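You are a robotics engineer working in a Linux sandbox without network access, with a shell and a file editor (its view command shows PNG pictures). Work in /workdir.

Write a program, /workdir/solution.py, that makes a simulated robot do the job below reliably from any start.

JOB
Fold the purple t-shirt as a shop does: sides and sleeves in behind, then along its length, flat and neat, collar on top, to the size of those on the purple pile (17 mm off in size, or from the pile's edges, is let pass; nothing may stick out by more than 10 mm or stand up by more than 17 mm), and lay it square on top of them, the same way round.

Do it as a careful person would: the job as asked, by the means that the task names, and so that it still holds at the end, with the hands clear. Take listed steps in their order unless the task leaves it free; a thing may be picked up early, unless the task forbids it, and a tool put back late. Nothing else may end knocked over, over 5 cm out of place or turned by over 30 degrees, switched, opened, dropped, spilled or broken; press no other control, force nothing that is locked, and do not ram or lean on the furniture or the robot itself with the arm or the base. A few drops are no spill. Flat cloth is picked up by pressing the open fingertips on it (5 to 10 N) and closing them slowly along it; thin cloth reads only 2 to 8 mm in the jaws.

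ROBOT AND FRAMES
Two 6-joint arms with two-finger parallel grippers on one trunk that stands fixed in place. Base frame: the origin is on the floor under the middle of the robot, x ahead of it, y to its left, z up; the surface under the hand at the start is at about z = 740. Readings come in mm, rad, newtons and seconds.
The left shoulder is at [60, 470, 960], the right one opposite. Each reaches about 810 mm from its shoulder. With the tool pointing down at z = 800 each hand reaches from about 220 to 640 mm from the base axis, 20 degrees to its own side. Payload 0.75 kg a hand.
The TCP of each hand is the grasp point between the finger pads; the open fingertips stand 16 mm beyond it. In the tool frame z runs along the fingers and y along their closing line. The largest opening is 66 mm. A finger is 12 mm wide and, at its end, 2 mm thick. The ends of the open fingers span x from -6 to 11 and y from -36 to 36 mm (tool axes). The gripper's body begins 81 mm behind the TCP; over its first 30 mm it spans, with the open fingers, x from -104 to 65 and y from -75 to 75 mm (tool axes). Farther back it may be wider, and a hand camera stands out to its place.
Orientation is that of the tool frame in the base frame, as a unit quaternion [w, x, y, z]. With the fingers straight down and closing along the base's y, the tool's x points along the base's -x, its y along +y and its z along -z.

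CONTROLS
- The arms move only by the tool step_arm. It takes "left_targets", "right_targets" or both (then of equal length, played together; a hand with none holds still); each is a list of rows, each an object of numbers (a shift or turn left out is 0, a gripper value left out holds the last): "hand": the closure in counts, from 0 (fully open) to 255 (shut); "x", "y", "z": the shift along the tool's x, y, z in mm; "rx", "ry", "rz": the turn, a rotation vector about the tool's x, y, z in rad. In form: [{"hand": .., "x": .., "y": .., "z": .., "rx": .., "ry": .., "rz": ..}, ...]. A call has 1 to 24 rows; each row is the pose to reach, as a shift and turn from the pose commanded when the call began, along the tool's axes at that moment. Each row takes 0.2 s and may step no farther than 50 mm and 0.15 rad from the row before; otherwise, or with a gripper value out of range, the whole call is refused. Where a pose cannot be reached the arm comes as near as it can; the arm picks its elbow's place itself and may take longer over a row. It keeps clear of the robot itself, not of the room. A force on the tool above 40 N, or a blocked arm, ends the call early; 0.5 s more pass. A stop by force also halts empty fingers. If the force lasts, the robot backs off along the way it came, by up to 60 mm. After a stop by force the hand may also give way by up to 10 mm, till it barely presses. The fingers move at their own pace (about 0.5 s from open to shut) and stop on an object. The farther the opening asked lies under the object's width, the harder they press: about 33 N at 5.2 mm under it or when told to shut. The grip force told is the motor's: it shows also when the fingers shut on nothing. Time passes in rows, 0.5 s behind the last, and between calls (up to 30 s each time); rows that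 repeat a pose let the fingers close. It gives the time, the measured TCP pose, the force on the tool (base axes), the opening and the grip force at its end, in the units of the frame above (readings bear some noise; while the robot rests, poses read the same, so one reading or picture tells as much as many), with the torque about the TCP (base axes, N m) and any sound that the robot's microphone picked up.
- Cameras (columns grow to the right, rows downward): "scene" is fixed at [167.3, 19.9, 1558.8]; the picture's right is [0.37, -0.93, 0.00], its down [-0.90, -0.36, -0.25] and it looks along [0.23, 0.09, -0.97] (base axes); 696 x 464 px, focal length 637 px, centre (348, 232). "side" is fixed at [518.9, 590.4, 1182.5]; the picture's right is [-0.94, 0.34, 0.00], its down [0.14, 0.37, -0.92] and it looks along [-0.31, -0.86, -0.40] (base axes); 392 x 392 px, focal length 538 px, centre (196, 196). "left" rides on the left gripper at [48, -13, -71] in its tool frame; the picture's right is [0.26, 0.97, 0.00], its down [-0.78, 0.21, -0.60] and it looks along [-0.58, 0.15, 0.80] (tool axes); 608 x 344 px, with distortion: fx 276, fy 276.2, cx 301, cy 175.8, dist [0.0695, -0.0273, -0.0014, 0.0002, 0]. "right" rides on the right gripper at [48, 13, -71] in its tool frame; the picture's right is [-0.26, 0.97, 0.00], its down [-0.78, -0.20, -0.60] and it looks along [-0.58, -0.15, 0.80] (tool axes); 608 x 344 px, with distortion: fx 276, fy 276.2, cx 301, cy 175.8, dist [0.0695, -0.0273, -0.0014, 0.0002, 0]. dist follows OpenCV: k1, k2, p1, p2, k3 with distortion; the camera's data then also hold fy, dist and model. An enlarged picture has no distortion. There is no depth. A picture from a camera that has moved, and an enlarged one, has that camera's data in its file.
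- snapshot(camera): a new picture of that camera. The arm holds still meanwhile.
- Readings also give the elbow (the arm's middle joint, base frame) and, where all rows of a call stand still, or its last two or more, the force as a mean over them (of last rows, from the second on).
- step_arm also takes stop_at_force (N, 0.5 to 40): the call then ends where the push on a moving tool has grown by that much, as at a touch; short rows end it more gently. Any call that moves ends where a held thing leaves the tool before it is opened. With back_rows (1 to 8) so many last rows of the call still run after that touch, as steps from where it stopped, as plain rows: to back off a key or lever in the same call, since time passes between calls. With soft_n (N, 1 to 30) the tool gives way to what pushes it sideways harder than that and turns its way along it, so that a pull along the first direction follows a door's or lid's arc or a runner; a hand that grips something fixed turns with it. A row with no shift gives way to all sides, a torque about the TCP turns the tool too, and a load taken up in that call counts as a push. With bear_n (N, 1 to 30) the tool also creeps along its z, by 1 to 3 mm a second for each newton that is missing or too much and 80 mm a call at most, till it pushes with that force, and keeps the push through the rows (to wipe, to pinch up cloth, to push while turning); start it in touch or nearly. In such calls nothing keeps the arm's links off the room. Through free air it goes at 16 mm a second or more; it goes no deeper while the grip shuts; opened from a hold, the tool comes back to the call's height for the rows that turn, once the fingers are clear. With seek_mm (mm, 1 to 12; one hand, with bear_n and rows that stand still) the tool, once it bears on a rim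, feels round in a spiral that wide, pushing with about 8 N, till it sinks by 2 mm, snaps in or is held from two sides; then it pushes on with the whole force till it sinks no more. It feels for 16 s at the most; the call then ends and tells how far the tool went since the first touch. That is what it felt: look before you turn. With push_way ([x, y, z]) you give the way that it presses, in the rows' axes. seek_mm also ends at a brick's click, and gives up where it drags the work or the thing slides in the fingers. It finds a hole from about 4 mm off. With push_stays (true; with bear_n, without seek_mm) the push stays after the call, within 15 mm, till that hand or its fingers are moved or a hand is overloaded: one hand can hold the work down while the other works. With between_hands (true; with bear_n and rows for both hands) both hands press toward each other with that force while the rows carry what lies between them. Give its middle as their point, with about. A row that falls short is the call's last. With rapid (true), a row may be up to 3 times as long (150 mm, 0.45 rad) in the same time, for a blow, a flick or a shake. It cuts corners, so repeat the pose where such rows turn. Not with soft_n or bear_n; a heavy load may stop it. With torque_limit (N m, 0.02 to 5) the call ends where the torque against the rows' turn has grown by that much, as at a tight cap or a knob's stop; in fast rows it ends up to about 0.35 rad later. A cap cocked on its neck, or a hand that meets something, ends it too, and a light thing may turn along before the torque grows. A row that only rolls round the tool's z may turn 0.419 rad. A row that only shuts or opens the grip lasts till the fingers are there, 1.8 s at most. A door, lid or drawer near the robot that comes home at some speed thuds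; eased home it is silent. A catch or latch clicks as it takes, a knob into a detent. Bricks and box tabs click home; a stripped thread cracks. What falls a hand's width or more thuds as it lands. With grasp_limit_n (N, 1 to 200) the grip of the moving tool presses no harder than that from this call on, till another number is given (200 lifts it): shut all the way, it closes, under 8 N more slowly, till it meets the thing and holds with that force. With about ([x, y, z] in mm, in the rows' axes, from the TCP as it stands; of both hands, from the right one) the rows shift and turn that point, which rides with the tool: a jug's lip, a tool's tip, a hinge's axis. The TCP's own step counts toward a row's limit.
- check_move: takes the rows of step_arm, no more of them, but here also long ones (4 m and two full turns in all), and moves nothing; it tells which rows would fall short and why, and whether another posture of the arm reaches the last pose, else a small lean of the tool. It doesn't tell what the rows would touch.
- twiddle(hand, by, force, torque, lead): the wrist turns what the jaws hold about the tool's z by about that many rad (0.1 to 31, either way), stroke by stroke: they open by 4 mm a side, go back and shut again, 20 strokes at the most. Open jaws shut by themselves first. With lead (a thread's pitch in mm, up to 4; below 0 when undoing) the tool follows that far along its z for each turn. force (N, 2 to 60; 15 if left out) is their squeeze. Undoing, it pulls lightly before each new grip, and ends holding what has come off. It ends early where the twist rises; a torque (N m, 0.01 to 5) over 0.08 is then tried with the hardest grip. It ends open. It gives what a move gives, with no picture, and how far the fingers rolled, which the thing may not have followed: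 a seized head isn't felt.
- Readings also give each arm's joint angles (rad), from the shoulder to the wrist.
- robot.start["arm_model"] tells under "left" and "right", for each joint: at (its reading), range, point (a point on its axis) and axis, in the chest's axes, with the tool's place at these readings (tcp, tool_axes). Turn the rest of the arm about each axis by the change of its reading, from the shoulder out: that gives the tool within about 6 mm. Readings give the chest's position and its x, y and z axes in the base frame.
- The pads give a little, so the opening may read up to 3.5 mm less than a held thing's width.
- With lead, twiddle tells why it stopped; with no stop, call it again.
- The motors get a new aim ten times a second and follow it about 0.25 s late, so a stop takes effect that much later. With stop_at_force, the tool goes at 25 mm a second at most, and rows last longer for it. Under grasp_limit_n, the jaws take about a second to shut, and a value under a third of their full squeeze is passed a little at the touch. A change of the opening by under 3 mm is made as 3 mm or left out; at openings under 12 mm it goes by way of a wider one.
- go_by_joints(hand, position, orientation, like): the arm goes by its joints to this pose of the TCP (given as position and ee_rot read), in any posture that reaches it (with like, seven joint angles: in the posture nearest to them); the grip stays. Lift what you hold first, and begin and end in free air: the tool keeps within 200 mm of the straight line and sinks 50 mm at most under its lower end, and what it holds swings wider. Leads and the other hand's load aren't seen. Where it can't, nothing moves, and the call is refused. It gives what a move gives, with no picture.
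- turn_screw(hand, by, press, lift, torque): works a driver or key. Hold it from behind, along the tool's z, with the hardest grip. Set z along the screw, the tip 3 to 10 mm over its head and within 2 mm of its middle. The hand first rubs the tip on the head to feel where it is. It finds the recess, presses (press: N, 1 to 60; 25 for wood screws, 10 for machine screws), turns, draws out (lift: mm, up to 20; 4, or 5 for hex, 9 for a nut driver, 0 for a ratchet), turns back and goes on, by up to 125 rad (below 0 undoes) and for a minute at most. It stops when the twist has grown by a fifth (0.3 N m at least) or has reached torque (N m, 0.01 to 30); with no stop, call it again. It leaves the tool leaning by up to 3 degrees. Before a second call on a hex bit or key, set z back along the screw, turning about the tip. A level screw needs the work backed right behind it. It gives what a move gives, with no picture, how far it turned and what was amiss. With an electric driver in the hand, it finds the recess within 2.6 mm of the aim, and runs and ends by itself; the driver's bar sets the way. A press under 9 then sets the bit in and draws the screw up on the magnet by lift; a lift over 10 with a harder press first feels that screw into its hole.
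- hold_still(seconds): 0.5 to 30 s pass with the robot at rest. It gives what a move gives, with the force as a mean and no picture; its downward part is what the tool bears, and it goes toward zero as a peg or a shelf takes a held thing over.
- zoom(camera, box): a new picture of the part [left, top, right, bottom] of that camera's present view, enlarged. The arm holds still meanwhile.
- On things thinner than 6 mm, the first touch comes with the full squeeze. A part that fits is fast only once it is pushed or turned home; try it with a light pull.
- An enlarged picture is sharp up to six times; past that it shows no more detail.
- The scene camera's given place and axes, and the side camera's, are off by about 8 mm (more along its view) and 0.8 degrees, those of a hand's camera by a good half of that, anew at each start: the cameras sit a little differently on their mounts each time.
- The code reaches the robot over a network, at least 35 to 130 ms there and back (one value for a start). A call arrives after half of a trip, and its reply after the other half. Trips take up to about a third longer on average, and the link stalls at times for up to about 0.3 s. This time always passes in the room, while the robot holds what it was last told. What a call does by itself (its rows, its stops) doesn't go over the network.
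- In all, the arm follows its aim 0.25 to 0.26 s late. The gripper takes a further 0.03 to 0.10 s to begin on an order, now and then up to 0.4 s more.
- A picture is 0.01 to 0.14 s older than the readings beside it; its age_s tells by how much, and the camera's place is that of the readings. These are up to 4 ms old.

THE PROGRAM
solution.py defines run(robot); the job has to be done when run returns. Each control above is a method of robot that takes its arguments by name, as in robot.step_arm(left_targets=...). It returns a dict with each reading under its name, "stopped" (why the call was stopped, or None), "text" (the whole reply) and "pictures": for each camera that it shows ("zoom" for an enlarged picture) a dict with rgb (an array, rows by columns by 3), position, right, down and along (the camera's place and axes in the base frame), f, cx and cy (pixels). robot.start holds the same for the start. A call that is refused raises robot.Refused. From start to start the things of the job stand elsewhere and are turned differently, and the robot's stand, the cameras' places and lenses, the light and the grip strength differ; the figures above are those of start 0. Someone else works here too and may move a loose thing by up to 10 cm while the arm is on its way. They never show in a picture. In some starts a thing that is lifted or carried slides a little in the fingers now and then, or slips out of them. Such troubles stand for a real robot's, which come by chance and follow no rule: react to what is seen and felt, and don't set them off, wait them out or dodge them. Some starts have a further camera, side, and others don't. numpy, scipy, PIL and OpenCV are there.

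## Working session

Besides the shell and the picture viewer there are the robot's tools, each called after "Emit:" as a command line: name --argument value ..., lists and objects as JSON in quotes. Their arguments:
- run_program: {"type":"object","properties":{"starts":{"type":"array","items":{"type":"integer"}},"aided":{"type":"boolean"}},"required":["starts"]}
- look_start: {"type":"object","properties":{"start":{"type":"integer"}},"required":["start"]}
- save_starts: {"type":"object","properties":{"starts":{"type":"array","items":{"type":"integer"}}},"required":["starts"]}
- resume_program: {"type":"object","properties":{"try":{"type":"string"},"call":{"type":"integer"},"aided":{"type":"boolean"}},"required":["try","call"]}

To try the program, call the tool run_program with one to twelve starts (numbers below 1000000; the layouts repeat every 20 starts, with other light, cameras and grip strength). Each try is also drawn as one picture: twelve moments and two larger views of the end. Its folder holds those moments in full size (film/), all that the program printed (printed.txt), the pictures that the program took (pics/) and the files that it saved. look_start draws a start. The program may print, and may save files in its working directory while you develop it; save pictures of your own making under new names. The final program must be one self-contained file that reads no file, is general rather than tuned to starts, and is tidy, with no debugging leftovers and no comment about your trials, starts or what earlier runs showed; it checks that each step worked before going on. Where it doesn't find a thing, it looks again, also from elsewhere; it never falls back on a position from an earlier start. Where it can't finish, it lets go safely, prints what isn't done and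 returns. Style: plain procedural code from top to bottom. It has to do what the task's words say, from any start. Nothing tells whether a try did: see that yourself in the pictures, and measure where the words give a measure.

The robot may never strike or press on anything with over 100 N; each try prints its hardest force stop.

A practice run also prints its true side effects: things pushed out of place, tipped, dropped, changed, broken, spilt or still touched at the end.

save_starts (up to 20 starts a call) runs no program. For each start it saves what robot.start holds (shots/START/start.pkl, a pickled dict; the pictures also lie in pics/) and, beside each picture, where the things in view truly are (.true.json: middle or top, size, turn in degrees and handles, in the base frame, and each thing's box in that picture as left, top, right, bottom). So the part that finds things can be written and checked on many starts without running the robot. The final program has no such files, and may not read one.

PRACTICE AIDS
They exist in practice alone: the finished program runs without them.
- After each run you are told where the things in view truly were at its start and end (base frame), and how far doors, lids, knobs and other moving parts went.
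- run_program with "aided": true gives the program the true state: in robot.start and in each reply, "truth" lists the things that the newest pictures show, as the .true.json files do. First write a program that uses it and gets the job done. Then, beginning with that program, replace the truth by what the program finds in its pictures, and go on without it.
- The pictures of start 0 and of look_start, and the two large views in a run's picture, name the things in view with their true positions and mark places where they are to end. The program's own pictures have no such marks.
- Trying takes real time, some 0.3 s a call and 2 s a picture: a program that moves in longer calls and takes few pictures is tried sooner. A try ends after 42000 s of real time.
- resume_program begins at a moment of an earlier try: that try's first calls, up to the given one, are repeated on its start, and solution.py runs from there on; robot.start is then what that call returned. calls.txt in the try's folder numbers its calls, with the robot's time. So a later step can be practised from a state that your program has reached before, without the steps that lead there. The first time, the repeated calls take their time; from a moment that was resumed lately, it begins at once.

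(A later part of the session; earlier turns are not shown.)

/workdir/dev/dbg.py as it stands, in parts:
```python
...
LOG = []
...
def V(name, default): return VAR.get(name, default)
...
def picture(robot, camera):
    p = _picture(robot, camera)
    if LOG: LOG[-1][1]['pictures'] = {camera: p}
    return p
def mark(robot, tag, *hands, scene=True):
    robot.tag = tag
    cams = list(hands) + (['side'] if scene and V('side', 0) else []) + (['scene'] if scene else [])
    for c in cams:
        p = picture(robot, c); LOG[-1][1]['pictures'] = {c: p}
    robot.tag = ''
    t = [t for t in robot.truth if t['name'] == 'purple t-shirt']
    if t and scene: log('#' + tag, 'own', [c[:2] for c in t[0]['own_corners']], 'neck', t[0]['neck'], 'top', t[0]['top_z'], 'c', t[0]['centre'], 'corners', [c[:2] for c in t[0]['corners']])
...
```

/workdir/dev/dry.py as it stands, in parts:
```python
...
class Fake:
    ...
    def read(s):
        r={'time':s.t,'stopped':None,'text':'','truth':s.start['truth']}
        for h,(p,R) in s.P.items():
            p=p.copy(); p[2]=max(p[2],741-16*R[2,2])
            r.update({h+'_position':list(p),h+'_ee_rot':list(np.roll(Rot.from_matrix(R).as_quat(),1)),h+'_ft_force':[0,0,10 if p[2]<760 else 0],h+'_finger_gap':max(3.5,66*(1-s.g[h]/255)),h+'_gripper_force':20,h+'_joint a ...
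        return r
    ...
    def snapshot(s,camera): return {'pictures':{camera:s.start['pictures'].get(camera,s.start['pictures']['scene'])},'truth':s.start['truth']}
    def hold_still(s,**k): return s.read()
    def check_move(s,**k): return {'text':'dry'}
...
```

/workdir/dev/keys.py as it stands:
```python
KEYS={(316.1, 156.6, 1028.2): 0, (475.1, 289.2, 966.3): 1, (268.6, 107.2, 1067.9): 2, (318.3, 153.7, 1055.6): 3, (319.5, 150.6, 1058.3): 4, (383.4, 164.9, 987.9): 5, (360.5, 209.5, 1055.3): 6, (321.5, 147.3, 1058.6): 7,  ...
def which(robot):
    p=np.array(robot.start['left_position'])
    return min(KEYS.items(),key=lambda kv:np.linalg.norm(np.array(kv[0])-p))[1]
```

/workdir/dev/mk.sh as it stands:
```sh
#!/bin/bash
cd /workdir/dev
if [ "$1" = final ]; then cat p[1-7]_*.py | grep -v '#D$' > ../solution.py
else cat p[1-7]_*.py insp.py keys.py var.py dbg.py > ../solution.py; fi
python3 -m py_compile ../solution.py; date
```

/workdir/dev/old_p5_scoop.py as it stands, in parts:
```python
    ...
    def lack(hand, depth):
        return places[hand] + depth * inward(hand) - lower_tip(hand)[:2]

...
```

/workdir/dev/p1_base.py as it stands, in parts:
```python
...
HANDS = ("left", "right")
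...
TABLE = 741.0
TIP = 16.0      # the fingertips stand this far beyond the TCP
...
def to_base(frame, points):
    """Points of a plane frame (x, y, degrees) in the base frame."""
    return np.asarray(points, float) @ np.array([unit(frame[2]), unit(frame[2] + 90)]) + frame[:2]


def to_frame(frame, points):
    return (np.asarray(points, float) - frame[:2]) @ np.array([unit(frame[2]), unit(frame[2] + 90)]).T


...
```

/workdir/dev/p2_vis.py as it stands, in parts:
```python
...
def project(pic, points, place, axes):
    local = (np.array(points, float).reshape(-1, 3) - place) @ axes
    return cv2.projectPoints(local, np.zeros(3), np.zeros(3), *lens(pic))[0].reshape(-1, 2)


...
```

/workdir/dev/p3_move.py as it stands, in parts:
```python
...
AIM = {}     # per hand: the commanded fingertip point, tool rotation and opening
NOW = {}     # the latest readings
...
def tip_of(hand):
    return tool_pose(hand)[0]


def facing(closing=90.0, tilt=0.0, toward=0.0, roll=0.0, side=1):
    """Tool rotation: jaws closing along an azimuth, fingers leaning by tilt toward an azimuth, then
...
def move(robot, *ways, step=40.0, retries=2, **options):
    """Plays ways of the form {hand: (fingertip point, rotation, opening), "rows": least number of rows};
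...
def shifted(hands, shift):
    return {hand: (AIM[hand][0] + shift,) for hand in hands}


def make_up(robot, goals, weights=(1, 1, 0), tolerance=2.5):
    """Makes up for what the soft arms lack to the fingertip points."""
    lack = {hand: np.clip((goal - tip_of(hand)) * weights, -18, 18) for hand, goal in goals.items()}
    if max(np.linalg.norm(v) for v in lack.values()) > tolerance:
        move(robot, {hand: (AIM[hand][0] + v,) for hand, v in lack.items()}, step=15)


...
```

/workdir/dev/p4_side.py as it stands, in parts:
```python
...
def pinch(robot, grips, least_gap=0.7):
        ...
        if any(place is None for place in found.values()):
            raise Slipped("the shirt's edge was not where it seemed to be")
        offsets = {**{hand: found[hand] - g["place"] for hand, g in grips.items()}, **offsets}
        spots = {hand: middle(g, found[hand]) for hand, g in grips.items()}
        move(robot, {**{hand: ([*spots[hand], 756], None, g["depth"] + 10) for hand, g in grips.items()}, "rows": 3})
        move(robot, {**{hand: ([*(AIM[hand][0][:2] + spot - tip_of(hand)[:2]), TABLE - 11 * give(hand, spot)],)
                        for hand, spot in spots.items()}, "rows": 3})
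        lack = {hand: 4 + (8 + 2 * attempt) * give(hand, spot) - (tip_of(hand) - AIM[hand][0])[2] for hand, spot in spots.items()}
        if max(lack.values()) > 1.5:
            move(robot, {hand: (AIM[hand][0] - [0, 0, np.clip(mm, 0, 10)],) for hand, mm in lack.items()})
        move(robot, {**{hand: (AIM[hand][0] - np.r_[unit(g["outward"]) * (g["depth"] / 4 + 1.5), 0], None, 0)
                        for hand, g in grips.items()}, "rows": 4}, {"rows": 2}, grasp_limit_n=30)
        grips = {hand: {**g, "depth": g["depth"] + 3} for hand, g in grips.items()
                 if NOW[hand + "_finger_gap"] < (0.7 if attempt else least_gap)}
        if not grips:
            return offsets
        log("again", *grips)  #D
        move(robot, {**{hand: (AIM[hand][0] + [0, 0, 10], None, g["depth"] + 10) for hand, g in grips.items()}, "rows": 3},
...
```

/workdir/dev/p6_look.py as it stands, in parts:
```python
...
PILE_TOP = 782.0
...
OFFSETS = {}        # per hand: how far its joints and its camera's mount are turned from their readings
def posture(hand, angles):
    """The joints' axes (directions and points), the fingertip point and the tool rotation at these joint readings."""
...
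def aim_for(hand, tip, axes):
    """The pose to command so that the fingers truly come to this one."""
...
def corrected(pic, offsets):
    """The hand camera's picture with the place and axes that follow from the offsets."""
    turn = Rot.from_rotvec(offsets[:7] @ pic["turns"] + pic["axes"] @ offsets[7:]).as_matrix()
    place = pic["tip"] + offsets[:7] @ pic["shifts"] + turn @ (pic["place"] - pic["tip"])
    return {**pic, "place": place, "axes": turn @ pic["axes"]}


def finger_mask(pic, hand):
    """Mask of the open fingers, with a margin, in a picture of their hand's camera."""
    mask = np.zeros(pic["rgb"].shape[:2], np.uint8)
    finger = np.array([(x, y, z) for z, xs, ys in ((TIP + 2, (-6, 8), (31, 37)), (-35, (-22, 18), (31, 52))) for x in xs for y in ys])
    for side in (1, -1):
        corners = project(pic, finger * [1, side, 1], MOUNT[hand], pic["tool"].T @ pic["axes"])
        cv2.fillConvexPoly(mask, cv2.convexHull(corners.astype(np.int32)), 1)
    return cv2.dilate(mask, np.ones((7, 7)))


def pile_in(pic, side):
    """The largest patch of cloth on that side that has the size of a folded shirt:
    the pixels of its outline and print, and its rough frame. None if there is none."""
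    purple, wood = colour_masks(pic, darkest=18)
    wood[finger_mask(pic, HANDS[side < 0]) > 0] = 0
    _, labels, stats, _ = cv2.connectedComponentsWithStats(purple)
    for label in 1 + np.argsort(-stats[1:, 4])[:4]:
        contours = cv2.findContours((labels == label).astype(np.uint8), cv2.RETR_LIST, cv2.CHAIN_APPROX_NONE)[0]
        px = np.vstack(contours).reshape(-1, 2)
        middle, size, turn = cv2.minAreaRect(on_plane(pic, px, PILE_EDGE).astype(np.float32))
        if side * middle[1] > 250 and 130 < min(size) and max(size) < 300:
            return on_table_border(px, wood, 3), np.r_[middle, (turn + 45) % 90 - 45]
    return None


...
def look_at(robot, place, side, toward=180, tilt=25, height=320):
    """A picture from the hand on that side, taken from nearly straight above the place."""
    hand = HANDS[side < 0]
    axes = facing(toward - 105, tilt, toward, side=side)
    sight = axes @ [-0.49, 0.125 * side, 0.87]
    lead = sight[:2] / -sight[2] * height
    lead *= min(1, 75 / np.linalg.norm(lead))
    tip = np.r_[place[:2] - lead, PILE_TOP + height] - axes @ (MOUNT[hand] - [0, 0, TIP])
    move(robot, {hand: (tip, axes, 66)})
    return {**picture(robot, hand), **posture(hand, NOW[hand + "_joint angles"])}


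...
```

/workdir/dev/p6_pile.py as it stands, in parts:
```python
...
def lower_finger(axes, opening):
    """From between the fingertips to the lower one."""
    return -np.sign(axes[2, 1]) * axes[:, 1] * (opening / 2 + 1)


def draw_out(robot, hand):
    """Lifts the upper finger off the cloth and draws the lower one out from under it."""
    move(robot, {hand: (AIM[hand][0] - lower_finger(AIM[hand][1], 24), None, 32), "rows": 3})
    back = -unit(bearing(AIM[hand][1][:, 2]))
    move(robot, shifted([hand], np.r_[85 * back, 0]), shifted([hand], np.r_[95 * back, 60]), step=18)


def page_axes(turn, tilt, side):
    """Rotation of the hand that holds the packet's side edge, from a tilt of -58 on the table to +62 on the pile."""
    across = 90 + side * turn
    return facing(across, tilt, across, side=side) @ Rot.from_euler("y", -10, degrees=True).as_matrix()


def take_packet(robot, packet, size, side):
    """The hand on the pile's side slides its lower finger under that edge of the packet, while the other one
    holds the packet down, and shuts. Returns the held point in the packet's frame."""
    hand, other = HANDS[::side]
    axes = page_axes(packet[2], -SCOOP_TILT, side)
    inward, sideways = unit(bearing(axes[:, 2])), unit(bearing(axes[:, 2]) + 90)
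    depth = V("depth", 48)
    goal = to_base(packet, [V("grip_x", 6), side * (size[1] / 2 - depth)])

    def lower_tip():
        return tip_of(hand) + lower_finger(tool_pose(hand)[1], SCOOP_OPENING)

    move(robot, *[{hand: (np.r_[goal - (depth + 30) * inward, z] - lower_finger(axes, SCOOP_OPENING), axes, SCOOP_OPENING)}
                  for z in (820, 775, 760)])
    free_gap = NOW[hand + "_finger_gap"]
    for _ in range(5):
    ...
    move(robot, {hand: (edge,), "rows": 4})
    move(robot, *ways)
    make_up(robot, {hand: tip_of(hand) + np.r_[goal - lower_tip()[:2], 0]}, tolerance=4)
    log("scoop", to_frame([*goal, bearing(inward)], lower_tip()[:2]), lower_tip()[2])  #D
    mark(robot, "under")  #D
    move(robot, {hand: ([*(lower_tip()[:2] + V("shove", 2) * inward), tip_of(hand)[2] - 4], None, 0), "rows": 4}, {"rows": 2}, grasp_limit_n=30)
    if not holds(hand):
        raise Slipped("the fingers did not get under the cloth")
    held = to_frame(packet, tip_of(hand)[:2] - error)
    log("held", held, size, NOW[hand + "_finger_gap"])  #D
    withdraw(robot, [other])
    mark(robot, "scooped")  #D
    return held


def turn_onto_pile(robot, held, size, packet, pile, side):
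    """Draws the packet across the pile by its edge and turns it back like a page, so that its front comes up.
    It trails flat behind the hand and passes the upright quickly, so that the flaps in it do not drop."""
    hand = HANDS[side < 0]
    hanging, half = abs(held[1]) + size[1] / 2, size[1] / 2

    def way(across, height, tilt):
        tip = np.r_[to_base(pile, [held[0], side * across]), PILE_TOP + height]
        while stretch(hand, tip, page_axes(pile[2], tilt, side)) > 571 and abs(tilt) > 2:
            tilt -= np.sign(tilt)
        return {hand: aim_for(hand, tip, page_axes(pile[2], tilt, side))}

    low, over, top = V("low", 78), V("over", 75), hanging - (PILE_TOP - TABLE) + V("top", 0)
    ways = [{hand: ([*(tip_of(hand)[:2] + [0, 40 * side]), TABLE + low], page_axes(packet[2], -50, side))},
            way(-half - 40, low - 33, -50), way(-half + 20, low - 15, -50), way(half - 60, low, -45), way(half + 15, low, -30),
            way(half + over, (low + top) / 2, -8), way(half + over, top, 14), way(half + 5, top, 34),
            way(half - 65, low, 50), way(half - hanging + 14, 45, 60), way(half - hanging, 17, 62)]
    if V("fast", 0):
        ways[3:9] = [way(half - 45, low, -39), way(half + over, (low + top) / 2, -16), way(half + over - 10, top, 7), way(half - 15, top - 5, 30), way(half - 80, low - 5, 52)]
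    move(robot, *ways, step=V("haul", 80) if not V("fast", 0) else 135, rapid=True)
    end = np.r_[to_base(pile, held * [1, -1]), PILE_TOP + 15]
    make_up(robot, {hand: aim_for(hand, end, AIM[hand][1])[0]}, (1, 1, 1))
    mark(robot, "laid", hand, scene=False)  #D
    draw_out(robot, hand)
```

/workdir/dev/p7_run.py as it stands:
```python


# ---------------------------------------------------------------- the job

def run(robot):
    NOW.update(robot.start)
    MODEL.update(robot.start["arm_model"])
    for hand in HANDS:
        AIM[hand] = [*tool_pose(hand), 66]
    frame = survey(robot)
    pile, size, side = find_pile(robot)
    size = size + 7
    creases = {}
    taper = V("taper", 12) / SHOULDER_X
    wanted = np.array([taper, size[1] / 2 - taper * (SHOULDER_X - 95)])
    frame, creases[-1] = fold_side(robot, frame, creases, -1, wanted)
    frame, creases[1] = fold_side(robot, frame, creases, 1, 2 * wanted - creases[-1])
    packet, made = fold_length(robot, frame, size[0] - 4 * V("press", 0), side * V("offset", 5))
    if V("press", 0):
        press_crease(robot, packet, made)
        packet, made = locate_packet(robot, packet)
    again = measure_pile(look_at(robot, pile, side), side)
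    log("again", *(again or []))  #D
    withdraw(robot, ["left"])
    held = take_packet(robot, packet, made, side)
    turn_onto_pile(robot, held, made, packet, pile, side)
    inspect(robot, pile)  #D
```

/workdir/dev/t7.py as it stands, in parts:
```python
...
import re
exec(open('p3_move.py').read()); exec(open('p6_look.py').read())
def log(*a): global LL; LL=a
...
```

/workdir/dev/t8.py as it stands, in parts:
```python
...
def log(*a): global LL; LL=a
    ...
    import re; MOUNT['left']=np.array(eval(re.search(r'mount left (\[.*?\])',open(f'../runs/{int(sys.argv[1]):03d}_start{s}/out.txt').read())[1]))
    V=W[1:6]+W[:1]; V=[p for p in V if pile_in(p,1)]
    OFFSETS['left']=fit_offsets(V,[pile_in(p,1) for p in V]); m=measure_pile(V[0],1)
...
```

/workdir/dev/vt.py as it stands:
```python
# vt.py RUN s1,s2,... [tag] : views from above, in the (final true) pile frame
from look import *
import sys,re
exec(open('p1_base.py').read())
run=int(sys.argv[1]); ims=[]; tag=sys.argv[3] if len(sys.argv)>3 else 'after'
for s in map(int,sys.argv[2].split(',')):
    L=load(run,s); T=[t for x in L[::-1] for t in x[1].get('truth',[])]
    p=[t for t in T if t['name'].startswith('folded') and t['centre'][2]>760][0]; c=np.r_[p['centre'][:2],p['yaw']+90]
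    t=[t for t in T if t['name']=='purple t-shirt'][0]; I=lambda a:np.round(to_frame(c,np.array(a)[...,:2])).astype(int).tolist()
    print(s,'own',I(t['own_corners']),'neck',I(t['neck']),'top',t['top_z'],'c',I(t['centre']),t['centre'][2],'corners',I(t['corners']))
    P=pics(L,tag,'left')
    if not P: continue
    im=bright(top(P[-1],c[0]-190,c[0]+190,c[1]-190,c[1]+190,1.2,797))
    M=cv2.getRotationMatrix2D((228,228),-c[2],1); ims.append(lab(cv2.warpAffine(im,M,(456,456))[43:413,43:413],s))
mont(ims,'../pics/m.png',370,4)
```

View /workdir/pics/m.png

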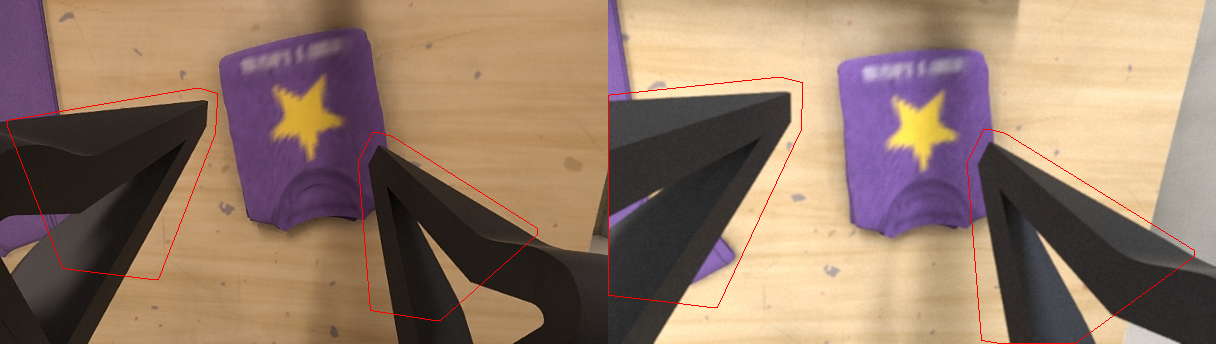

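```bash
cd /workdir/dev; python3 - <<'EOF'
s=open('p6_look.py').read()
s=s.replace('''    finger = np.array([(x, y, z) for z, xs, ys in ((TIP + 2, (-6, 8), (31, 37)), (-35, (-22, 18), (31, 52))) for x in xs for y in ys])
''','''    finger = np.array([(x, y, z) for z, xs, ys in ((TIP + 1, (-5, 7), (32, 36)), (-42, (-22, 18), (32, 54)))
                       for x in xs for y in ys])
''').replace('wood[finger_mask(pic, HANDS[side < 0]) > 0] = 0','wood[pic["fingers"] > 0] = 0')
s=s.replace('''    return {**picture(robot, hand), **posture(hand, NOW[hand + "_joint angles"])}''','''    pic = {**picture(robot, hand), **posture(hand, NOW[hand + "_joint angles"])}
    return {**pic, "fingers": finger_mask(pic, hand)}''')
open('p6_look.py','w').write(s)
s=open('t8.py').read()
s=s.replace("    V=W[1:6]","    W=[{**p,'fingers':finger_mask(p,'left')} for p in W]\n    V=W[1:6]")
open('t8.py','w').write(s)

s=open('p6_pile.py').read()
a=s.index("    low, over, top = V("); b=s.index('    mark(robot, "laid"')
s=s[:a]+'''    low, over, top = V("low", 78), V("over", 115), hanging - (PILE_TOP - TABLE) + V("top", -10)
    ways = [{hand: ([*(tip_of(hand)[:2] + [0, 40 * side]), TABLE + low], page_axes(packet[2], -50, side))},
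            way(-half - 40, low - 33, -50), way(-half + 20, low - 15, -50), way(half - 60, low, -45), way(half + 15, low, -35),
            way(half + over - 25, low, -16), way(half + over, top, 6), way(half + over - 55, top, 24), way(half - 15, top, 38),
            way(half - 75, low - 8, 50), way(half - hanging + 14, 48, 60), way(half - hanging, V("lay", 24), 62)]
    if V("fast", 0):
        ways[3:10] = [way(half - 45, low, -39), way(half + over - 40, low, -17), way(half + over, top, 6), way(half + 15, top, 29), way(half - 70, low - 5, 51)]
    move(robot, *ways, step=V("haul", 85) if not V("fast", 0) else 135, rapid=True)
    end = np.r_[to_base(pile, held * [1, -1]), PILE_TOP + V("lay", 24)]
    make_up(robot, {hand: aim_for(hand, end, AIM[hand][1])[0]}, (1, 1, 1), tolerance=3.5)
'''+s[b:]
s=s.replace('V("grip_x", 6)','V("grip_x", 11)')
s=s.replace('held = to_frame(packet, tip_of(hand)[:2] - error)','held = to_frame(packet, tip_of(hand)[:2] - error) + [0, V("pushed", 8) * side]')
s=s.replace('''None, 32), "rows": 3})''','''None, V("loose", 32)), "rows": 3})''').replace("lower_finger(AIM[hand][1], 24)",'lower_finger(AIM[hand][1], V("loose", 32) - 6)')
open('p6_pile.py','w').write(s)

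s=open('p4_side.py').read()
s=s.replace('''        if max(lack.values()) > 1.5:
            move(robot, {hand: (AIM[hand][0] - [0, 0, np.clip(mm, 0, 10)],) for hand, mm in lack.items()})''','''        lack = {hand: min(mm, 10) if mm > 0 else min(mm + 4, 0) for hand, mm in lack.items()}
        if max(map(abs, lack.values())) > 1.5:
            move(robot, {hand: (AIM[hand][0] - [0, 0, mm],) for hand, mm in lack.items()})''')
open('p4_side.py','w').write(s)

open('insp.py','w').write('''

def stereo(robot, pile, tag):
    for k, shift in enumerate((0, 60)):
        if k: move(robot, shifted(["left"], [0, shift, 0]))
        pic = corrected({**picture(robot, "left"), **posture("left", NOW["left_joint angles"])}, OFFSETS["left"])
        u, v = project(pic, [*pile[:2], 800], pic["place"], pic["axes"])[0]
        robot.tag = tag; robot.zoom(camera="left", box=[int(max(0, u - 150)), int(max(0, v - 140)), int(min(608, u + 150)), int(min(344, v + 140))]); robot.tag = ""
        LOG[-1][1]["pictures"]["zoom"] = {**LOG[-1][1]["pictures"]["zoom"], "true_place": pic["place"], "fix": pic["axes"] @ LOG[-2][1]["pictures"]["left"]["axes"].T}

def inspect(robot, pile):
    """Debug: views from above and from both sides."""
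    def at(local, z, axes, tag):
        try:
            move(robot, {"left": ([*to_base(pile, local), z], axes, 66)}, step=100, rapid=True)
            mark(robot, tag, "left", scene=False)
        except Failed as e: log("inspect", tag, str(e))
    def level(look, tilt):   # camera looks toward the azimuth
        return facing(look + 90 + 15, tilt, look)
    move(robot, {"left": ([*AIM["left"][0][:2], max(AIM["left"][0][2], 900)],)})
    if V("views", 1): at([0, -235], 900, level(pile[2] + 90, 0), "right_side")
    look_at(robot, pile + [0, -12, 0], 1, 180, 22, 350); mark(robot, "after", "left")
    stereo(robot, pile, "stereo")
''')
s=open('dry.py').read()
s=s.replace("    def hold_still","    def zoom(s,**k): return {'pictures':{'zoom':{}}}\n    def hold_still")
open('dry.py','w').write(s)
EOF
python3 t8.py 27 0,5,10,16,17,18; grep -n "" p6_pile.py | sed -n 1,22p
```

```text
0 6 (array([-6.6, -3.4,  0.5]), array([216.2, 175.7])) [-0.  -1.  -0.   0.7  1.1  1.5 -0.1  0.2  0.2  0.1] 0.9
5 6 (array([ 3.4, -0.2, -0.8]), array([220.7, 180. ])) [ 0.  -1.3 -0.  -0.6  0.2  0.8 -2.5  0.5  0.2  0.2] 0.9
10 6 (array([0.4, 8.2, 1.8]), array([217.7, 179.1])) [ 0.  -1.4  0.   0.6 -3.9 -1.   5.6  0.5 -0.  -0. ] 0.9
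16 6 (array([ 6.8, -3.7,  1. ]), array([216.4, 175.9])) [ 0.  -0.2 -0.  -0.3  0.8 -1.6 -1.8  0.5  0.4  0.1] 0.8
17 6 (array([-6.6, -0. ,  0.4]), array([215.6, 176.8])) [-0.  -1.4 -0.   1.1  0.6  0.5  0.2  0.1 -0.3 -0.1] 0.7
18 6 (array([  2.7, -10.9,   1.2]), array([219.3, 178. ])) [-0.  -0.2  0.  -1.3  3.2  1.5  0.9  0.3 -0.1 -0.1] 0.9
1:
2:# ---------------------------------------------------------------- laying it on the pile
3:
4:SCOOP_TILT, SCOOP_OPENING = 58.0, 56.0
5:
6:
7:def lower_finger(axes, opening):
8:    """From between the fingertips to the lower one."""
9:    return -np.sign(axes[2, 1]) * axes[:, 1] * (opening / 2 + 1)
10:
11:
12:def draw_out(robot, hand):
13:    """Lifts the upper finger off the cloth and draws the lower one out from under it."""
14:    move(robot, {hand: (AIM[hand][0] - lower_finger(AIM[hand][1], V("loose", 32) - 6), None, V("loose", 32)), "rows": 3})
15:    back = -unit(bearing(AIM[hand][1][:, 2]))
16:    move(robot, shifted([hand], np.r_[85 * back, 0]), shifted([hand], np.r_[95 * back, 60]), step=18)
17:
18:
19:def page_axes(turn, tilt, side):
20:    """Rotation of the hand that holds the packet's side edge, from a tilt of -58 on the table to +62 on the pile."""
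21:    across = 90 + side * turn
22:    return facing(across, tilt, across, side=side) @ Rot.from_euler("y", -10, degrees=True).as_matrix()
```

```bash
cd /workdir/dev; sed -i 's/np.r_\[85 \* back, 0\]/np.r_[80 * back, 4]/' p6_pile.py; sed -i 's/V("press", 0)/V("press", 1)/g' p7_run.py; cat > var.py <<'EOF'
VARIANTS = {0: dict(), 2: dict(top=-25), 5: dict(), 8: dict(fast=1), 10: dict(loose=18), 11: dict(over=100, press=0), 12: dict(fast=1, top=0, loose=18), 13: dict(over=135, top=-25),
 14: dict(press=0, loose=18), 15: dict(over=100, top=0), 17: dict(top=-25, fast=1), 19: dict(depth=58)}
EOF
./mk.sh; CL=3 python3 dry2.py 0 2 5 8 11 12 13 14 17 19 | grep -v "call 37"
```

```text
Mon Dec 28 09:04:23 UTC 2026
start 0
 time 143 calls 70
start 2
  call 68 run>inspect>at left to [539. 269. 900.] err 4 jmargin 0.00 wrist 605 q6 1.40 clear 150
 time 144 calls 70
start 5
 time 144 calls 70
start 8
 time 141 calls 70
start 11
 time 125 calls 64
start 12
 time 142 calls 70
start 13
 time 143 calls 70
start 14
  call 62 run>inspect>at left to [534. 283. 900.] err 0 jmargin 0.07 wrist 594 q6 1.36 clear 150
 time 127 calls 64
start 17
 time 142 calls 70
start 19
  call 68 run>inspect>at left to [518. 213. 900.] err 4 jmargin 0.00 wrist 607 q6 1.41 clear 150
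 time 144 calls 70sol:810: RuntimeWarning: invalid value encountered in cast
sol:810: RuntimeWarning: invalid value encountered in cast
sol:810: RuntimeWarning: invalid value encountered in cast
sol:810: RuntimeWarning: invalid value encountered in cast
sol:810: RuntimeWarning: invalid value encountered in cast
```

Emit:
run_program --starts '[0,2,5,8,10,11,12,13,14,15,17,19]' --aided true

```text
start 0: the program ran to its end; ended at 160 s after 149 calls; force stops 0; side effects: none; picture: runs/028_start0/film.png
truly, at the start (base frame, mm): purple t-shirt middle [431.0, 20.0, 742.0], its own corners (two of the hem, then the upper outer ends) [[200.0, -147.0, 742.0], [200.0, 186.0, 742.0], [546.0, 272.0, 743.0], [546.0, -232.0, 743.0]], the middle of its top edge [634.0, 20.0, 742.0], 100% lying open; folded purple t-shirt middle [380.0, 494.0, 771.0], turned -59.0 degrees; folded purple t-shirt middle [392.0, 489.0, 750.0], turned -62.0 degrees
truly, at the end (base frame, mm): purple t-shirt middle [374.0, 486.0, 796.0], its own corners (two of the hem, then the upper outer ends) [[445.0, 593.0, 793.0], [454.0, 508.0, 783.0], [381.0, 546.0, 794.0], [425.0, 458.0, 810.0]], the middle of its top edge [449.0, 550.0, 787.0], 26% lying open; folded purple t-shirt middle [377.0, 497.0, 771.0], turned -57.0 degrees; folded purple t-shirt middle [392.0, 490.0, 750.0], turned -62.0 degrees; confetti tube middle [570.0, -474.0, 845.0], turned -95.0 degrees

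start 2: the program crashed; ended at 86 s after 81 calls; force stops 0; side effects: wk tee is still touched; picture: runs/028_start2/film.png
truly, at the start (base frame, mm): purple t-shirt middle [431.0, 20.0, 742.0], its own corners (two of the hem, then the upper outer ends) [[200.0, -147.0, 742.0], [200.0, 186.0, 742.0], [546.0, 272.0, 743.0], [546.0, -232.0, 743.0]], the middle of its top edge [634.0, 20.0, 742.0], 100% lying open
truly, at the end (base frame, mm): purple t-shirt middle [457.0, 23.0, 747.0], its own corners (two of the hem, then the upper outer ends) [[239.0, -4.0, 761.0], [251.0, 27.0, 751.0], [580.0, -28.0, 764.0], [562.0, 88.0, 753.0]], the middle of its top edge [655.0, 22.0, 742.0], 48% lying open
Traceback (most recent call last):
  File "solution.py", line 1115, in run
    try: _run(Wrap(robot))
         ~~~~^^^^^^^^^^^^^
  File "solution.py", line 1027, in run
    packet, made = fold_length(robot, frame, size[0] - 4 * V("press", 1), side * V("offset", 5))
                   ~~~~~~~~~~~^^^^^^^^^^^^^^^^^^^^^^^^^^^^^^^^^^^^^^^^^^^^^^^^^^^^^^^^^^^^^^^^^^
  File "solution.py", line 706, in fold_length
    short = np.clip(2 * (length + V("used", 10)) - (collar - hem), 8, 45)
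                                                    ~~~~~~~^~~~~
TypeError: unsupported operand type(s) for -: 'NoneType' and 'float'

start 5: the program ran to its end; ended at 162 s after 134 calls; force stops 0; side effects: none; picture: runs/028_start5/film.png
truly, at the start (base frame, mm): purple t-shirt middle [431.0, 20.0, 742.0], its own corners (two of the hem, then the upper outer ends) [[200.0, -147.0, 742.0], [200.0, 186.0, 742.0], [546.0, 272.0, 743.0], [546.0, -232.0, 743.0]], the middle of its top edge [634.0, 20.0, 742.0], 100% lying open; folded purple t-shirt middle [416.0, 475.0, 771.0], turned -118.0 degrees; folded purple t-shirt middle [420.0, 468.0, 750.0], turned -121.0 degrees
truly, at the end (base frame, mm): purple t-shirt middle [409.0, 484.0, 793.0], its own corners (two of the hem, then the upper outer ends) [[541.0, 494.0, 789.0], [474.0, 404.0, 789.0], [465.0, 504.0, 787.0], [417.0, 432.0, 794.0]], the middle of its top edge [506.0, 442.0, 789.0], 28% lying open; folded purple t-shirt middle [415.0, 474.0, 771.0], turned -118.0 degrees; folded purple t-shirt middle [420.0, 468.0, 750.0], turned -121.0 degrees; confetti tube middle [570.0, -474.0, 845.0], turned -95.0 degrees; bubble tub middle [568.0, -467.0, 1172.0], turned -89.0 degrees; confetti tube middle [575.0, -557.0, 845.0], turned -88.0 degrees

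start 8: the program ran to its end; ended at 153 s after 131 calls; force stops 0; side effects: none; picture: runs/028_start8/film.png
truly, at the start (base frame, mm): purple t-shirt middle [431.0, 20.0, 742.0], its own corners (two of the hem, then the upper outer ends) [[200.0, -147.0, 742.0], [200.0, 186.0, 742.0], [546.0, 272.0, 743.0], [546.0, -232.0, 743.0]], the middle of its top edge [634.0, 20.0, 742.0], 100% lying open; folded purple t-shirt middle [398.0, 431.0, 771.0], turned -93.0 degrees; folded purple t-shirt middle [408.0, 419.0, 750.0], turned -96.0 degrees
truly, at the end (base frame, mm): purple t-shirt middle [392.0, 428.0, 794.0], its own corners (two of the hem, then the upper outer ends) [[486.0, 489.0, 789.0], [456.0, 389.0, 783.0], [442.0, 461.0, 797.0], [428.0, 390.0, 803.0]], the middle of its top edge [488.0, 449.0, 783.0], 28% lying open; folded purple t-shirt middle [402.0, 412.0, 771.0], turned -90.0 degrees; folded purple t-shirt middle [408.0, 419.0, 750.0], turned -96.0 degrees; confetti tube middle [570.0, -474.0, 845.0], turned -95.0 degrees; confetti tube middle [575.0, -557.0, 845.0], turned -88.0 degrees

start 10: the program ran to its end; ended at 161 s after 133 calls; force stops 0; side effects: none; picture: runs/028_start10/film.png
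truly, at the start (base frame, mm): purple t-shirt middle [431.0, 20.0, 742.0], its own corners (two of the hem, then the upper outer ends) [[200.0, -147.0, 742.0], [200.0, 186.0, 742.0], [546.0, 272.0, 743.0], [546.0, -232.0, 743.0]], the middle of its top edge [634.0, 20.0, 742.0], 100% lying open; folded purple t-shirt middle [385.0, 513.0, 771.0], turned -82.0 degrees; folded purple t-shirt middle [399.0, 512.0, 750.0], turned -85.0 degrees; bubble tub middle [568.0, -467.0, 1172.0], turned -89.0 degrees
truly, at the end (base frame, mm): purple t-shirt middle [377.0, 508.0, 793.0], its own corners (two of the hem, then the upper outer ends) [[467.0, 587.0, 787.0], [465.0, 492.0, 794.0], [414.0, 562.0, 789.0], [415.0, 469.0, 795.0]], the middle of its top edge [488.0, 527.0, 783.0], 29% lying open; folded purple t-shirt middle [388.0, 505.0, 771.0], turned -80.0 degrees; folded purple t-shirt middle [399.0, 511.0, 750.0], turned -85.0 degrees; confetti tube middle [570.0, -474.0, 845.0], turned -95.0 degrees; bubble tub middle [568.0, -467.0, 1172.0], turned -89.0 degrees; confetti tube middle [575.0, -557.0, 845.0], turned -88.0 degrees

start 11: the program crashed; ended at 84 s after 82 calls; force stops 0; side effects: wk tee is still touched; picture: runs/028_start11/film.png
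truly, at the start (base frame, mm): purple t-shirt middle [431.0, 20.0, 742.0], its own corners (two of the hem, then the upper outer ends) [[200.0, -147.0, 742.0], [200.0, 186.0, 742.0], [546.0, 272.0, 743.0], [546.0, -232.0, 743.0]], the middle of its top edge [634.0, 20.0, 742.0], 100% lying open; folded purple t-shirt middle [330.0, 419.0, 771.0], turned -59.0 degrees; folded purple t-shirt middle [342.0, 414.0, 750.0], turned -61.0 degrees; confetti tube middle [570.0, -474.0, 845.0], turned -95.0 degrees
truly, at the end (base frame, mm): purple t-shirt middle [456.0, 22.0, 747.0], its own corners (two of the hem, then the upper outer ends) [[252.0, -19.0, 758.0], [247.0, 19.0, 752.0], [580.0, -14.0, 765.0], [561.0, 64.0, 758.0]], the middle of its top edge [654.0, 26.0, 742.0], 50% lying open; folded purple t-shirt middle [342.0, 414.0, 750.0], turned -61.0 degrees; folded purple t-shirt middle [330.0, 419.0, 771.0], turned -59.0 degrees
Traceback (most recent call last):
  File "solution.py", line 1115, in run
    try: _run(Wrap(robot))
         ~~~~^^^^^^^^^^^^^
  File "solution.py", line 1027, in run
    packet, made = fold_length(robot, frame, size[0] - 4 * V("press", 1), side * V("offset", 5))
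                   ~~~~~~~~~~~^^^^^^^^^^^^^^^^^^^^^^^^^^^^^^^^^^^^^^^^^^^^^^^^^^^^^^^^^^^^^^^^^^
  File "solution.py", line 706, in fold_length
    short = np.clip(2 * (length + V("used", 10)) - (collar - hem), 8, 45)
                                                    ~~~~~~~^~~~~
TypeError: unsupported operand type(s) for -: 'NoneType' and 'float'

start 12: the program ran to its end; ended at 87 s after 78 calls; force stops 0; side effects: none; picture: runs/028_start12/film.png
truly, at the start (base frame, mm): purple t-shirt middle [431.0, 20.0, 742.0], its own corners (two of the hem, then the upper outer ends) [[200.0, -147.0, 742.0], [200.0, 186.0, 742.0], [546.0, 272.0, 743.0], [546.0, -232.0, 743.0]], the middle of its top edge [634.0, 20.0, 742.0], 100% lying open; folded purple t-shirt middle [360.0, 439.0, 771.0], turned -107.0 degrees; folded purple t-shirt middle [367.0, 430.0, 750.0], turned -110.0 degrees
truly, at the end (base frame, mm): purple t-shirt middle [469.0, 21.0, 747.0], its own corners (two of the hem, then the upper outer ends) [[246.0, -7.0, 749.0], [258.0, 21.0, 754.0], [599.0, -17.0, 762.0], [577.0, 73.0, 755.0]], the middle of its top edge [668.0, 24.0, 742.0], 53% lying open; folded purple t-shirt middle [367.0, 430.0, 750.0], turned -110.0 degrees; folded purple t-shirt middle [360.0, 439.0, 771.0], turned -107.0 degrees
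FAILED the shirt's edge was not where it seemed to be

start 13: the program ran to its end; ended at 161 s after 132 calls; force stops 0; side effects: none; picture: runs/028_start13/film.png
truly, at the start (base frame, mm): purple t-shirt middle [431.0, 20.0, 742.0], its own corners (two of the hem, then the upper outer ends) [[200.0, -147.0, 742.0], [200.0, 186.0, 742.0], [546.0, 272.0, 743.0], [546.0, -232.0, 743.0]], the middle of its top edge [634.0, 20.0, 742.0], 100% lying open; folded purple t-shirt middle [389.0, 455.0, 771.0], turned -98.0 degrees; folded purple t-shirt middle [398.0, 440.0, 750.0], turned -101.0 degrees
truly, at the end (base frame, mm): purple t-shirt middle [380.0, 452.0, 795.0], its own corners (two of the hem, then the upper outer ends) [[489.0, 482.0, 791.0], [477.0, 406.0, 788.0], [428.0, 499.0, 794.0], [406.0, 402.0, 798.0]], the middle of its top edge [486.0, 463.0, 788.0], 26% lying open; folded purple t-shirt middle [389.0, 453.0, 771.0], turned -98.0 degrees; folded purple t-shirt middle [398.0, 440.0, 750.0], turned -101.0 degrees; confetti tube middle [570.0, -474.0, 845.0], turned -95.0 degrees; confetti tube middle [575.0, -557.0, 845.0], turned -88.0 degrees

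start 14: the program crashed; ended at 86 s after 82 calls; force stops 0; side effects: wk tee is still touched; picture: runs/028_start14/film.png
truly, at the start (base frame, mm): purple t-shirt middle [431.0, 20.0, 742.0], its own corners (two of the hem, then the upper outer ends) [[200.0, -147.0, 742.0], [200.0, 186.0, 742.0], [546.0, 272.0, 743.0], [546.0, -232.0, 743.0]], the middle of its top edge [634.0, 20.0, 742.0], 100% lying open; folded purple t-shirt middle [461.0, 506.0, 771.0], turned -72.0 degrees; folded purple t-shirt middle [474.0, 506.0, 750.0], turned -75.0 degrees; confetti tube middle [570.0, -474.0, 845.0], turned -95.0 degrees
truly, at the end (base frame, mm): purple t-shirt middle [453.0, 14.0, 747.0], its own corners (two of the hem, then the upper outer ends) [[237.0, -12.0, 750.0], [258.0, 31.0, 770.0], [570.0, -35.0, 762.0], [563.0, 59.0, 757.0]], the middle of its top edge [651.0, 19.0, 742.0], 50% lying open
Traceback (most recent call last):
  File "solution.py", line 1115, in run
    try: _run(Wrap(robot))
         ~~~~^^^^^^^^^^^^^
  File "solution.py", line 1027, in run
    packet, made = fold_length(robot, frame, size[0] - 4 * V("press", 1), side * V("offset", 5))
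                   ~~~~~~~~~~~^^^^^^^^^^^^^^^^^^^^^^^^^^^^^^^^^^^^^^^^^^^^^^^^^^^^^^^^^^^^^^^^^^
  File "solution.py", line 706, in fold_length
    short = np.clip(2 * (length + V("used", 10)) - (collar - hem), 8, 45)
                                                    ~~~~~~~^~~~~
TypeError: unsupported operand type(s) for -: 'NoneType' and 'float'

start 15: the program ran to its end; ended at 159 s after 135 calls; force stops 0; side effects: none; picture: runs/028_start15/film.png
truly, at the start (base frame, mm): purple t-shirt middle [431.0, 20.0, 742.0], its own corners (two of the hem, then the upper outer ends) [[200.0, -147.0, 742.0], [200.0, 186.0, 742.0], [546.0, 272.0, 743.0], [546.0, -232.0, 743.0]], the middle of its top edge [634.0, 20.0, 742.0], 100% lying open; folded purple t-shirt middle [385.0, 490.0, 771.0], turned -80.0 degrees; folded purple t-shirt middle [398.0, 490.0, 750.0], turned -83.0 degrees
truly, at the end (base frame, mm): purple t-shirt middle [380.0, 484.0, 794.0], its own corners (two of the hem, then the upper outer ends) [[473.0, 578.0, 788.0], [473.0, 476.0, 790.0], [419.0, 536.0, 787.0], [414.0, 451.0, 796.0]], the middle of its top edge [485.0, 508.0, 789.0], 28% lying open; folded purple t-shirt middle [385.0, 488.0, 771.0], turned -80.0 degrees; folded purple t-shirt middle [398.0, 490.0, 750.0], turned -83.0 degrees; confetti tube middle [570.0, -474.0, 845.0], turned -95.0 degrees; bubble tub middle [568.0, -467.0, 1172.0], turned -89.0 degrees; confetti tube middle [575.0, -557.0, 845.0], turned -88.0 degrees

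start 17: the program ran to its end; ended at 166 s after 131 calls; force stops 0; side effects: none; picture: runs/028_start17/film.png
truly, at the start (base frame, mm): purple t-shirt middle [431.0, 20.0, 742.0], its own corners (two of the hem, then the upper outer ends) [[200.0, -147.0, 742.0], [200.0, 186.0, 742.0], [546.0, 272.0, 743.0], [546.0, -232.0, 743.0]], the middle of its top edge [634.0, 20.0, 742.0], 100% lying open; confetti tube middle [570.0, -474.0, 845.0], turned -95.0 degrees; bubble tub middle [568.0, -467.0, 1172.0], turned -89.0 degrees; folded purple t-shirt middle [306.0, 505.0, 771.0], turned -95.0 degrees; confetti tube middle [575.0, -557.0, 845.0], turned -88.0 degrees; folded purple t-shirt middle [316.0, 492.0, 750.0], turned -97.0 degrees
truly, at the end (base frame, mm): purple t-shirt middle [297.0, 507.0, 792.0], its own corners (two of the hem, then the upper outer ends) [[410.0, 562.0, 790.0], [391.0, 482.0, 790.0], [343.0, 553.0, 794.0], [315.0, 452.0, 795.0]], the middle of its top edge [404.0, 512.0, 786.0], 26% lying open; folded purple t-shirt middle [308.0, 481.0, 771.0], turned -92.0 degrees; confetti tube middle [570.0, -474.0, 845.0], turned -95.0 degrees; bubble tub middle [568.0, -467.0, 1172.0], turned -89.0 degrees; confetti tube middle [575.0, -557.0, 845.0], turned -88.0 degrees

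start 19: the program ran to its end; ended at 167 s after 132 calls; force stops 0; side effects: none; picture: runs/028_start19/film.png
truly, at the start (base frame, mm): purple t-shirt middle [431.0, 20.0, 742.0], its own corners (two of the hem, then the upper outer ends) [[200.0, -147.0, 742.0], [200.0, 186.0, 742.0], [546.0, 272.0, 743.0], [546.0, -232.0, 743.0]], the middle of its top edge [634.0, 20.0, 742.0], 100% lying open
truly, at the end (base frame, mm): purple t-shirt middle [438.0, 432.0, 794.0], its own corners (two of the hem, then the upper outer ends) [[521.0, 525.0, 794.0], [540.0, 434.0, 793.0], [447.0, 498.0, 797.0], [480.0, 391.0, 799.0]], the middle of its top edge [532.0, 474.0, 786.0], 27% lying open; folded purple t-shirt middle [467.0, 424.0, 771.0], turned -67.0 degrees; folded purple t-shirt middle [470.0, 441.0, 750.0], turned -77.0 degrees; confetti tube middle [570.0, -474.0, 845.0], turned -95.0 degrees; confetti tube middle [575.0, -557.0, 845.0], turned -88.0 degrees
SHORT 161.9 ['inspect', 'at']
```

```bash
cd /workdir/dev; python3 vt.py 28 0,5,8,10,13,15,17,19; cat var.py; for s in 0 2 5 8 10 11 12 13 14 15 17 19; do echo "== $s $(grep -E '^(folded|strip|hem )' ../runs/028_start$s/out.txt | tr '\n' ' ' | sed 's/\.[0-9]//g' | cut -c1-330)"; done
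```

```text
0 own [[109, 43], [71, -33], [30, 39], [19, -59]] neck [89, 5] top 823.0 c [-9, -8] 796.0 corners [[90, 92], [-104, 73], [-102, -101], [76, -99]]
5 own [[102, 77], [85, -34], [30, 50], [21, -36]] neck [95, 14] top 817.0 c [-10, 6] 793.0 corners [[-106, 99], [-111, -76], [84, -86], [96, 104]]
8 own [[84, 77], [54, -23], [40, 49], [26, -22]] neck [86, 37] top 814.0 c [-10, 16] 794.0 corners [[91, 112], [-108, 108], [-101, -76], [92, -73]]
10 own [[92, 67], [74, -26], [36, 52], [20, -40]] neck [102, 4] top 816.0 c [-10, 5] 793.0 corners [[101, 91], [-108, 98], [-109, -75], [89, -96]]
13 own [[95, 43], [94, -34], [32, 51], [24, -48]] neck [95, 23] top 821.0 c [-9, -2] 795.0 corners [[-111, 79], [-100, -96], [91, -81], [77, 108]]
15 own [[102, 73], [85, -27], [42, 41], [22, -41]] neck [102, 2] top 820.0 c [-6, -3] 794.0 corners [[100, 94], [-101, 87], [-107, -92], [90, -93]]
17 own [[99, 85], [83, 4], [32, 73], [8, -29]] neck [95, 34] top 824.0 c [-12, 26] 792.0 corners [[-106, 110], [-112, -56], [78, -69], [89, 120]]
19 own [[89, 72], [71, -19], [11, 76], [-1, -35]] neck [79, 21] top 819.0 c [-24, 19] 794.0 corners [[88, 107], [-112, 113], [-122, -64], [65, -74]]
VARIANTS = {0: dict(), 2: dict(top=-25), 5: dict(), 8: dict(fast=1), 10: dict(loose=18), 11: dict(over=100, press=0), 12: dict(fast=1, top=0, loose=18), 13: dict(over=135, top=-25),
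 14: dict(press=0, loose=18), 15: dict(over=100, top=0), 17: dict(top=-25, fast=1), 19: dict(depth=58)}
== 0 folded [78, 84, 90] [82, 88, 94] folded [83, 92, 100] [85, 91, 98] strip [244, 3, 3] [162, 176, 190] 1 439 hem 1 -3 1 57 55 hem -1 -8 1 56 55 
== 2 folded [85, 87, 88] [83, 89, 95] folded [82, 86, 91] [80, 91, 101] strip [240, 15, 1] [168, 172, 176] 1 nan hem 1 6 1 64 57 hem -1 -5 1 61 57 
== 5 folded [80, 84, 88] [84, 90, 96] folded [92, 96, 100] [88, 96, 104] strip [246, 11, 1] [172, 180, 188] 1 439 hem 1 -4 1 65 59 hem -1 -0 1 65 59 
== 8 folded [83, 90, 97] [86, 92, 98] folded [87, 97, 107] [88, 93, 98] strip [241, 12, 1] [171, 187, 204] 2 442 hem 1 -0 2 64 59 hem -1 -3 2 56 59 
== 10 folded [85, 87, 89] [84, 90, 96] folded [84, 92, 101] [83, 93, 103] strip [238, 8, 1] [169, 180, 190] 0 439 hem 1 6 0 62 58 hem -1 -4 0 59 58 
== 11 folded [82, 86, 90] [82, 88, 94] folded [80, 89, 97] [81, 90, 98] strip [240, 8, 2] [163, 174, 186] 0 nan hem 1 0 0 59 55 hem -1 -4 0 55 55 
== 12 folded [87, 89, 91] [83, 89, 95] folded [75, 88, 100] [79, 89, 99] strip [240, 5, 2] [162, 176, 191] 2 441 hem 1 nan 2 59 55 hem -1 nan 2 60 55 
== 13 folded [83, 88, 93] [83, 89, 95] folded [78, 88, 99] [83, 90, 97] strip [238, 13, 0] [161, 176, 192] 0 440 hem 1 -2 0 58 54 hem -1 -1 0 54 54 
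== 14 folded [85, 90, 94] [83, 89, 95] folded [82, 90, 99] [82, 89, 96] strip [237, 11, 1] [167, 180, 193] 1 nan hem 1 -2 1 59 57 hem -1 -1 1 61 57 
== 15 folded [88, 91, 94] [83, 89, 95] folded [77, 85, 92] [78, 87, 96] strip [236, 11, 0] [165, 176, 186] 1 436 hem 1 1 1 61 56 hem -1 -5 1 60 56 
== 17 folded [91, 90, 89] [82, 88, 94] folded [72, 87, 101] [74, 87, 99] strip [238, 7, 2] [163, 177, 191] 1 440 hem 1 -3 1 57 55 hem -1 -5 1 55 55 
== 19 folded [78, 88, 97] [82, 88, 94] folded [88, 90, 91] [86, 89, 92] strip [237, 15, -0] [166, 177, 189] 1 442 hem 1 -5 1 61 57 hem -1 1 1 62 57 
```

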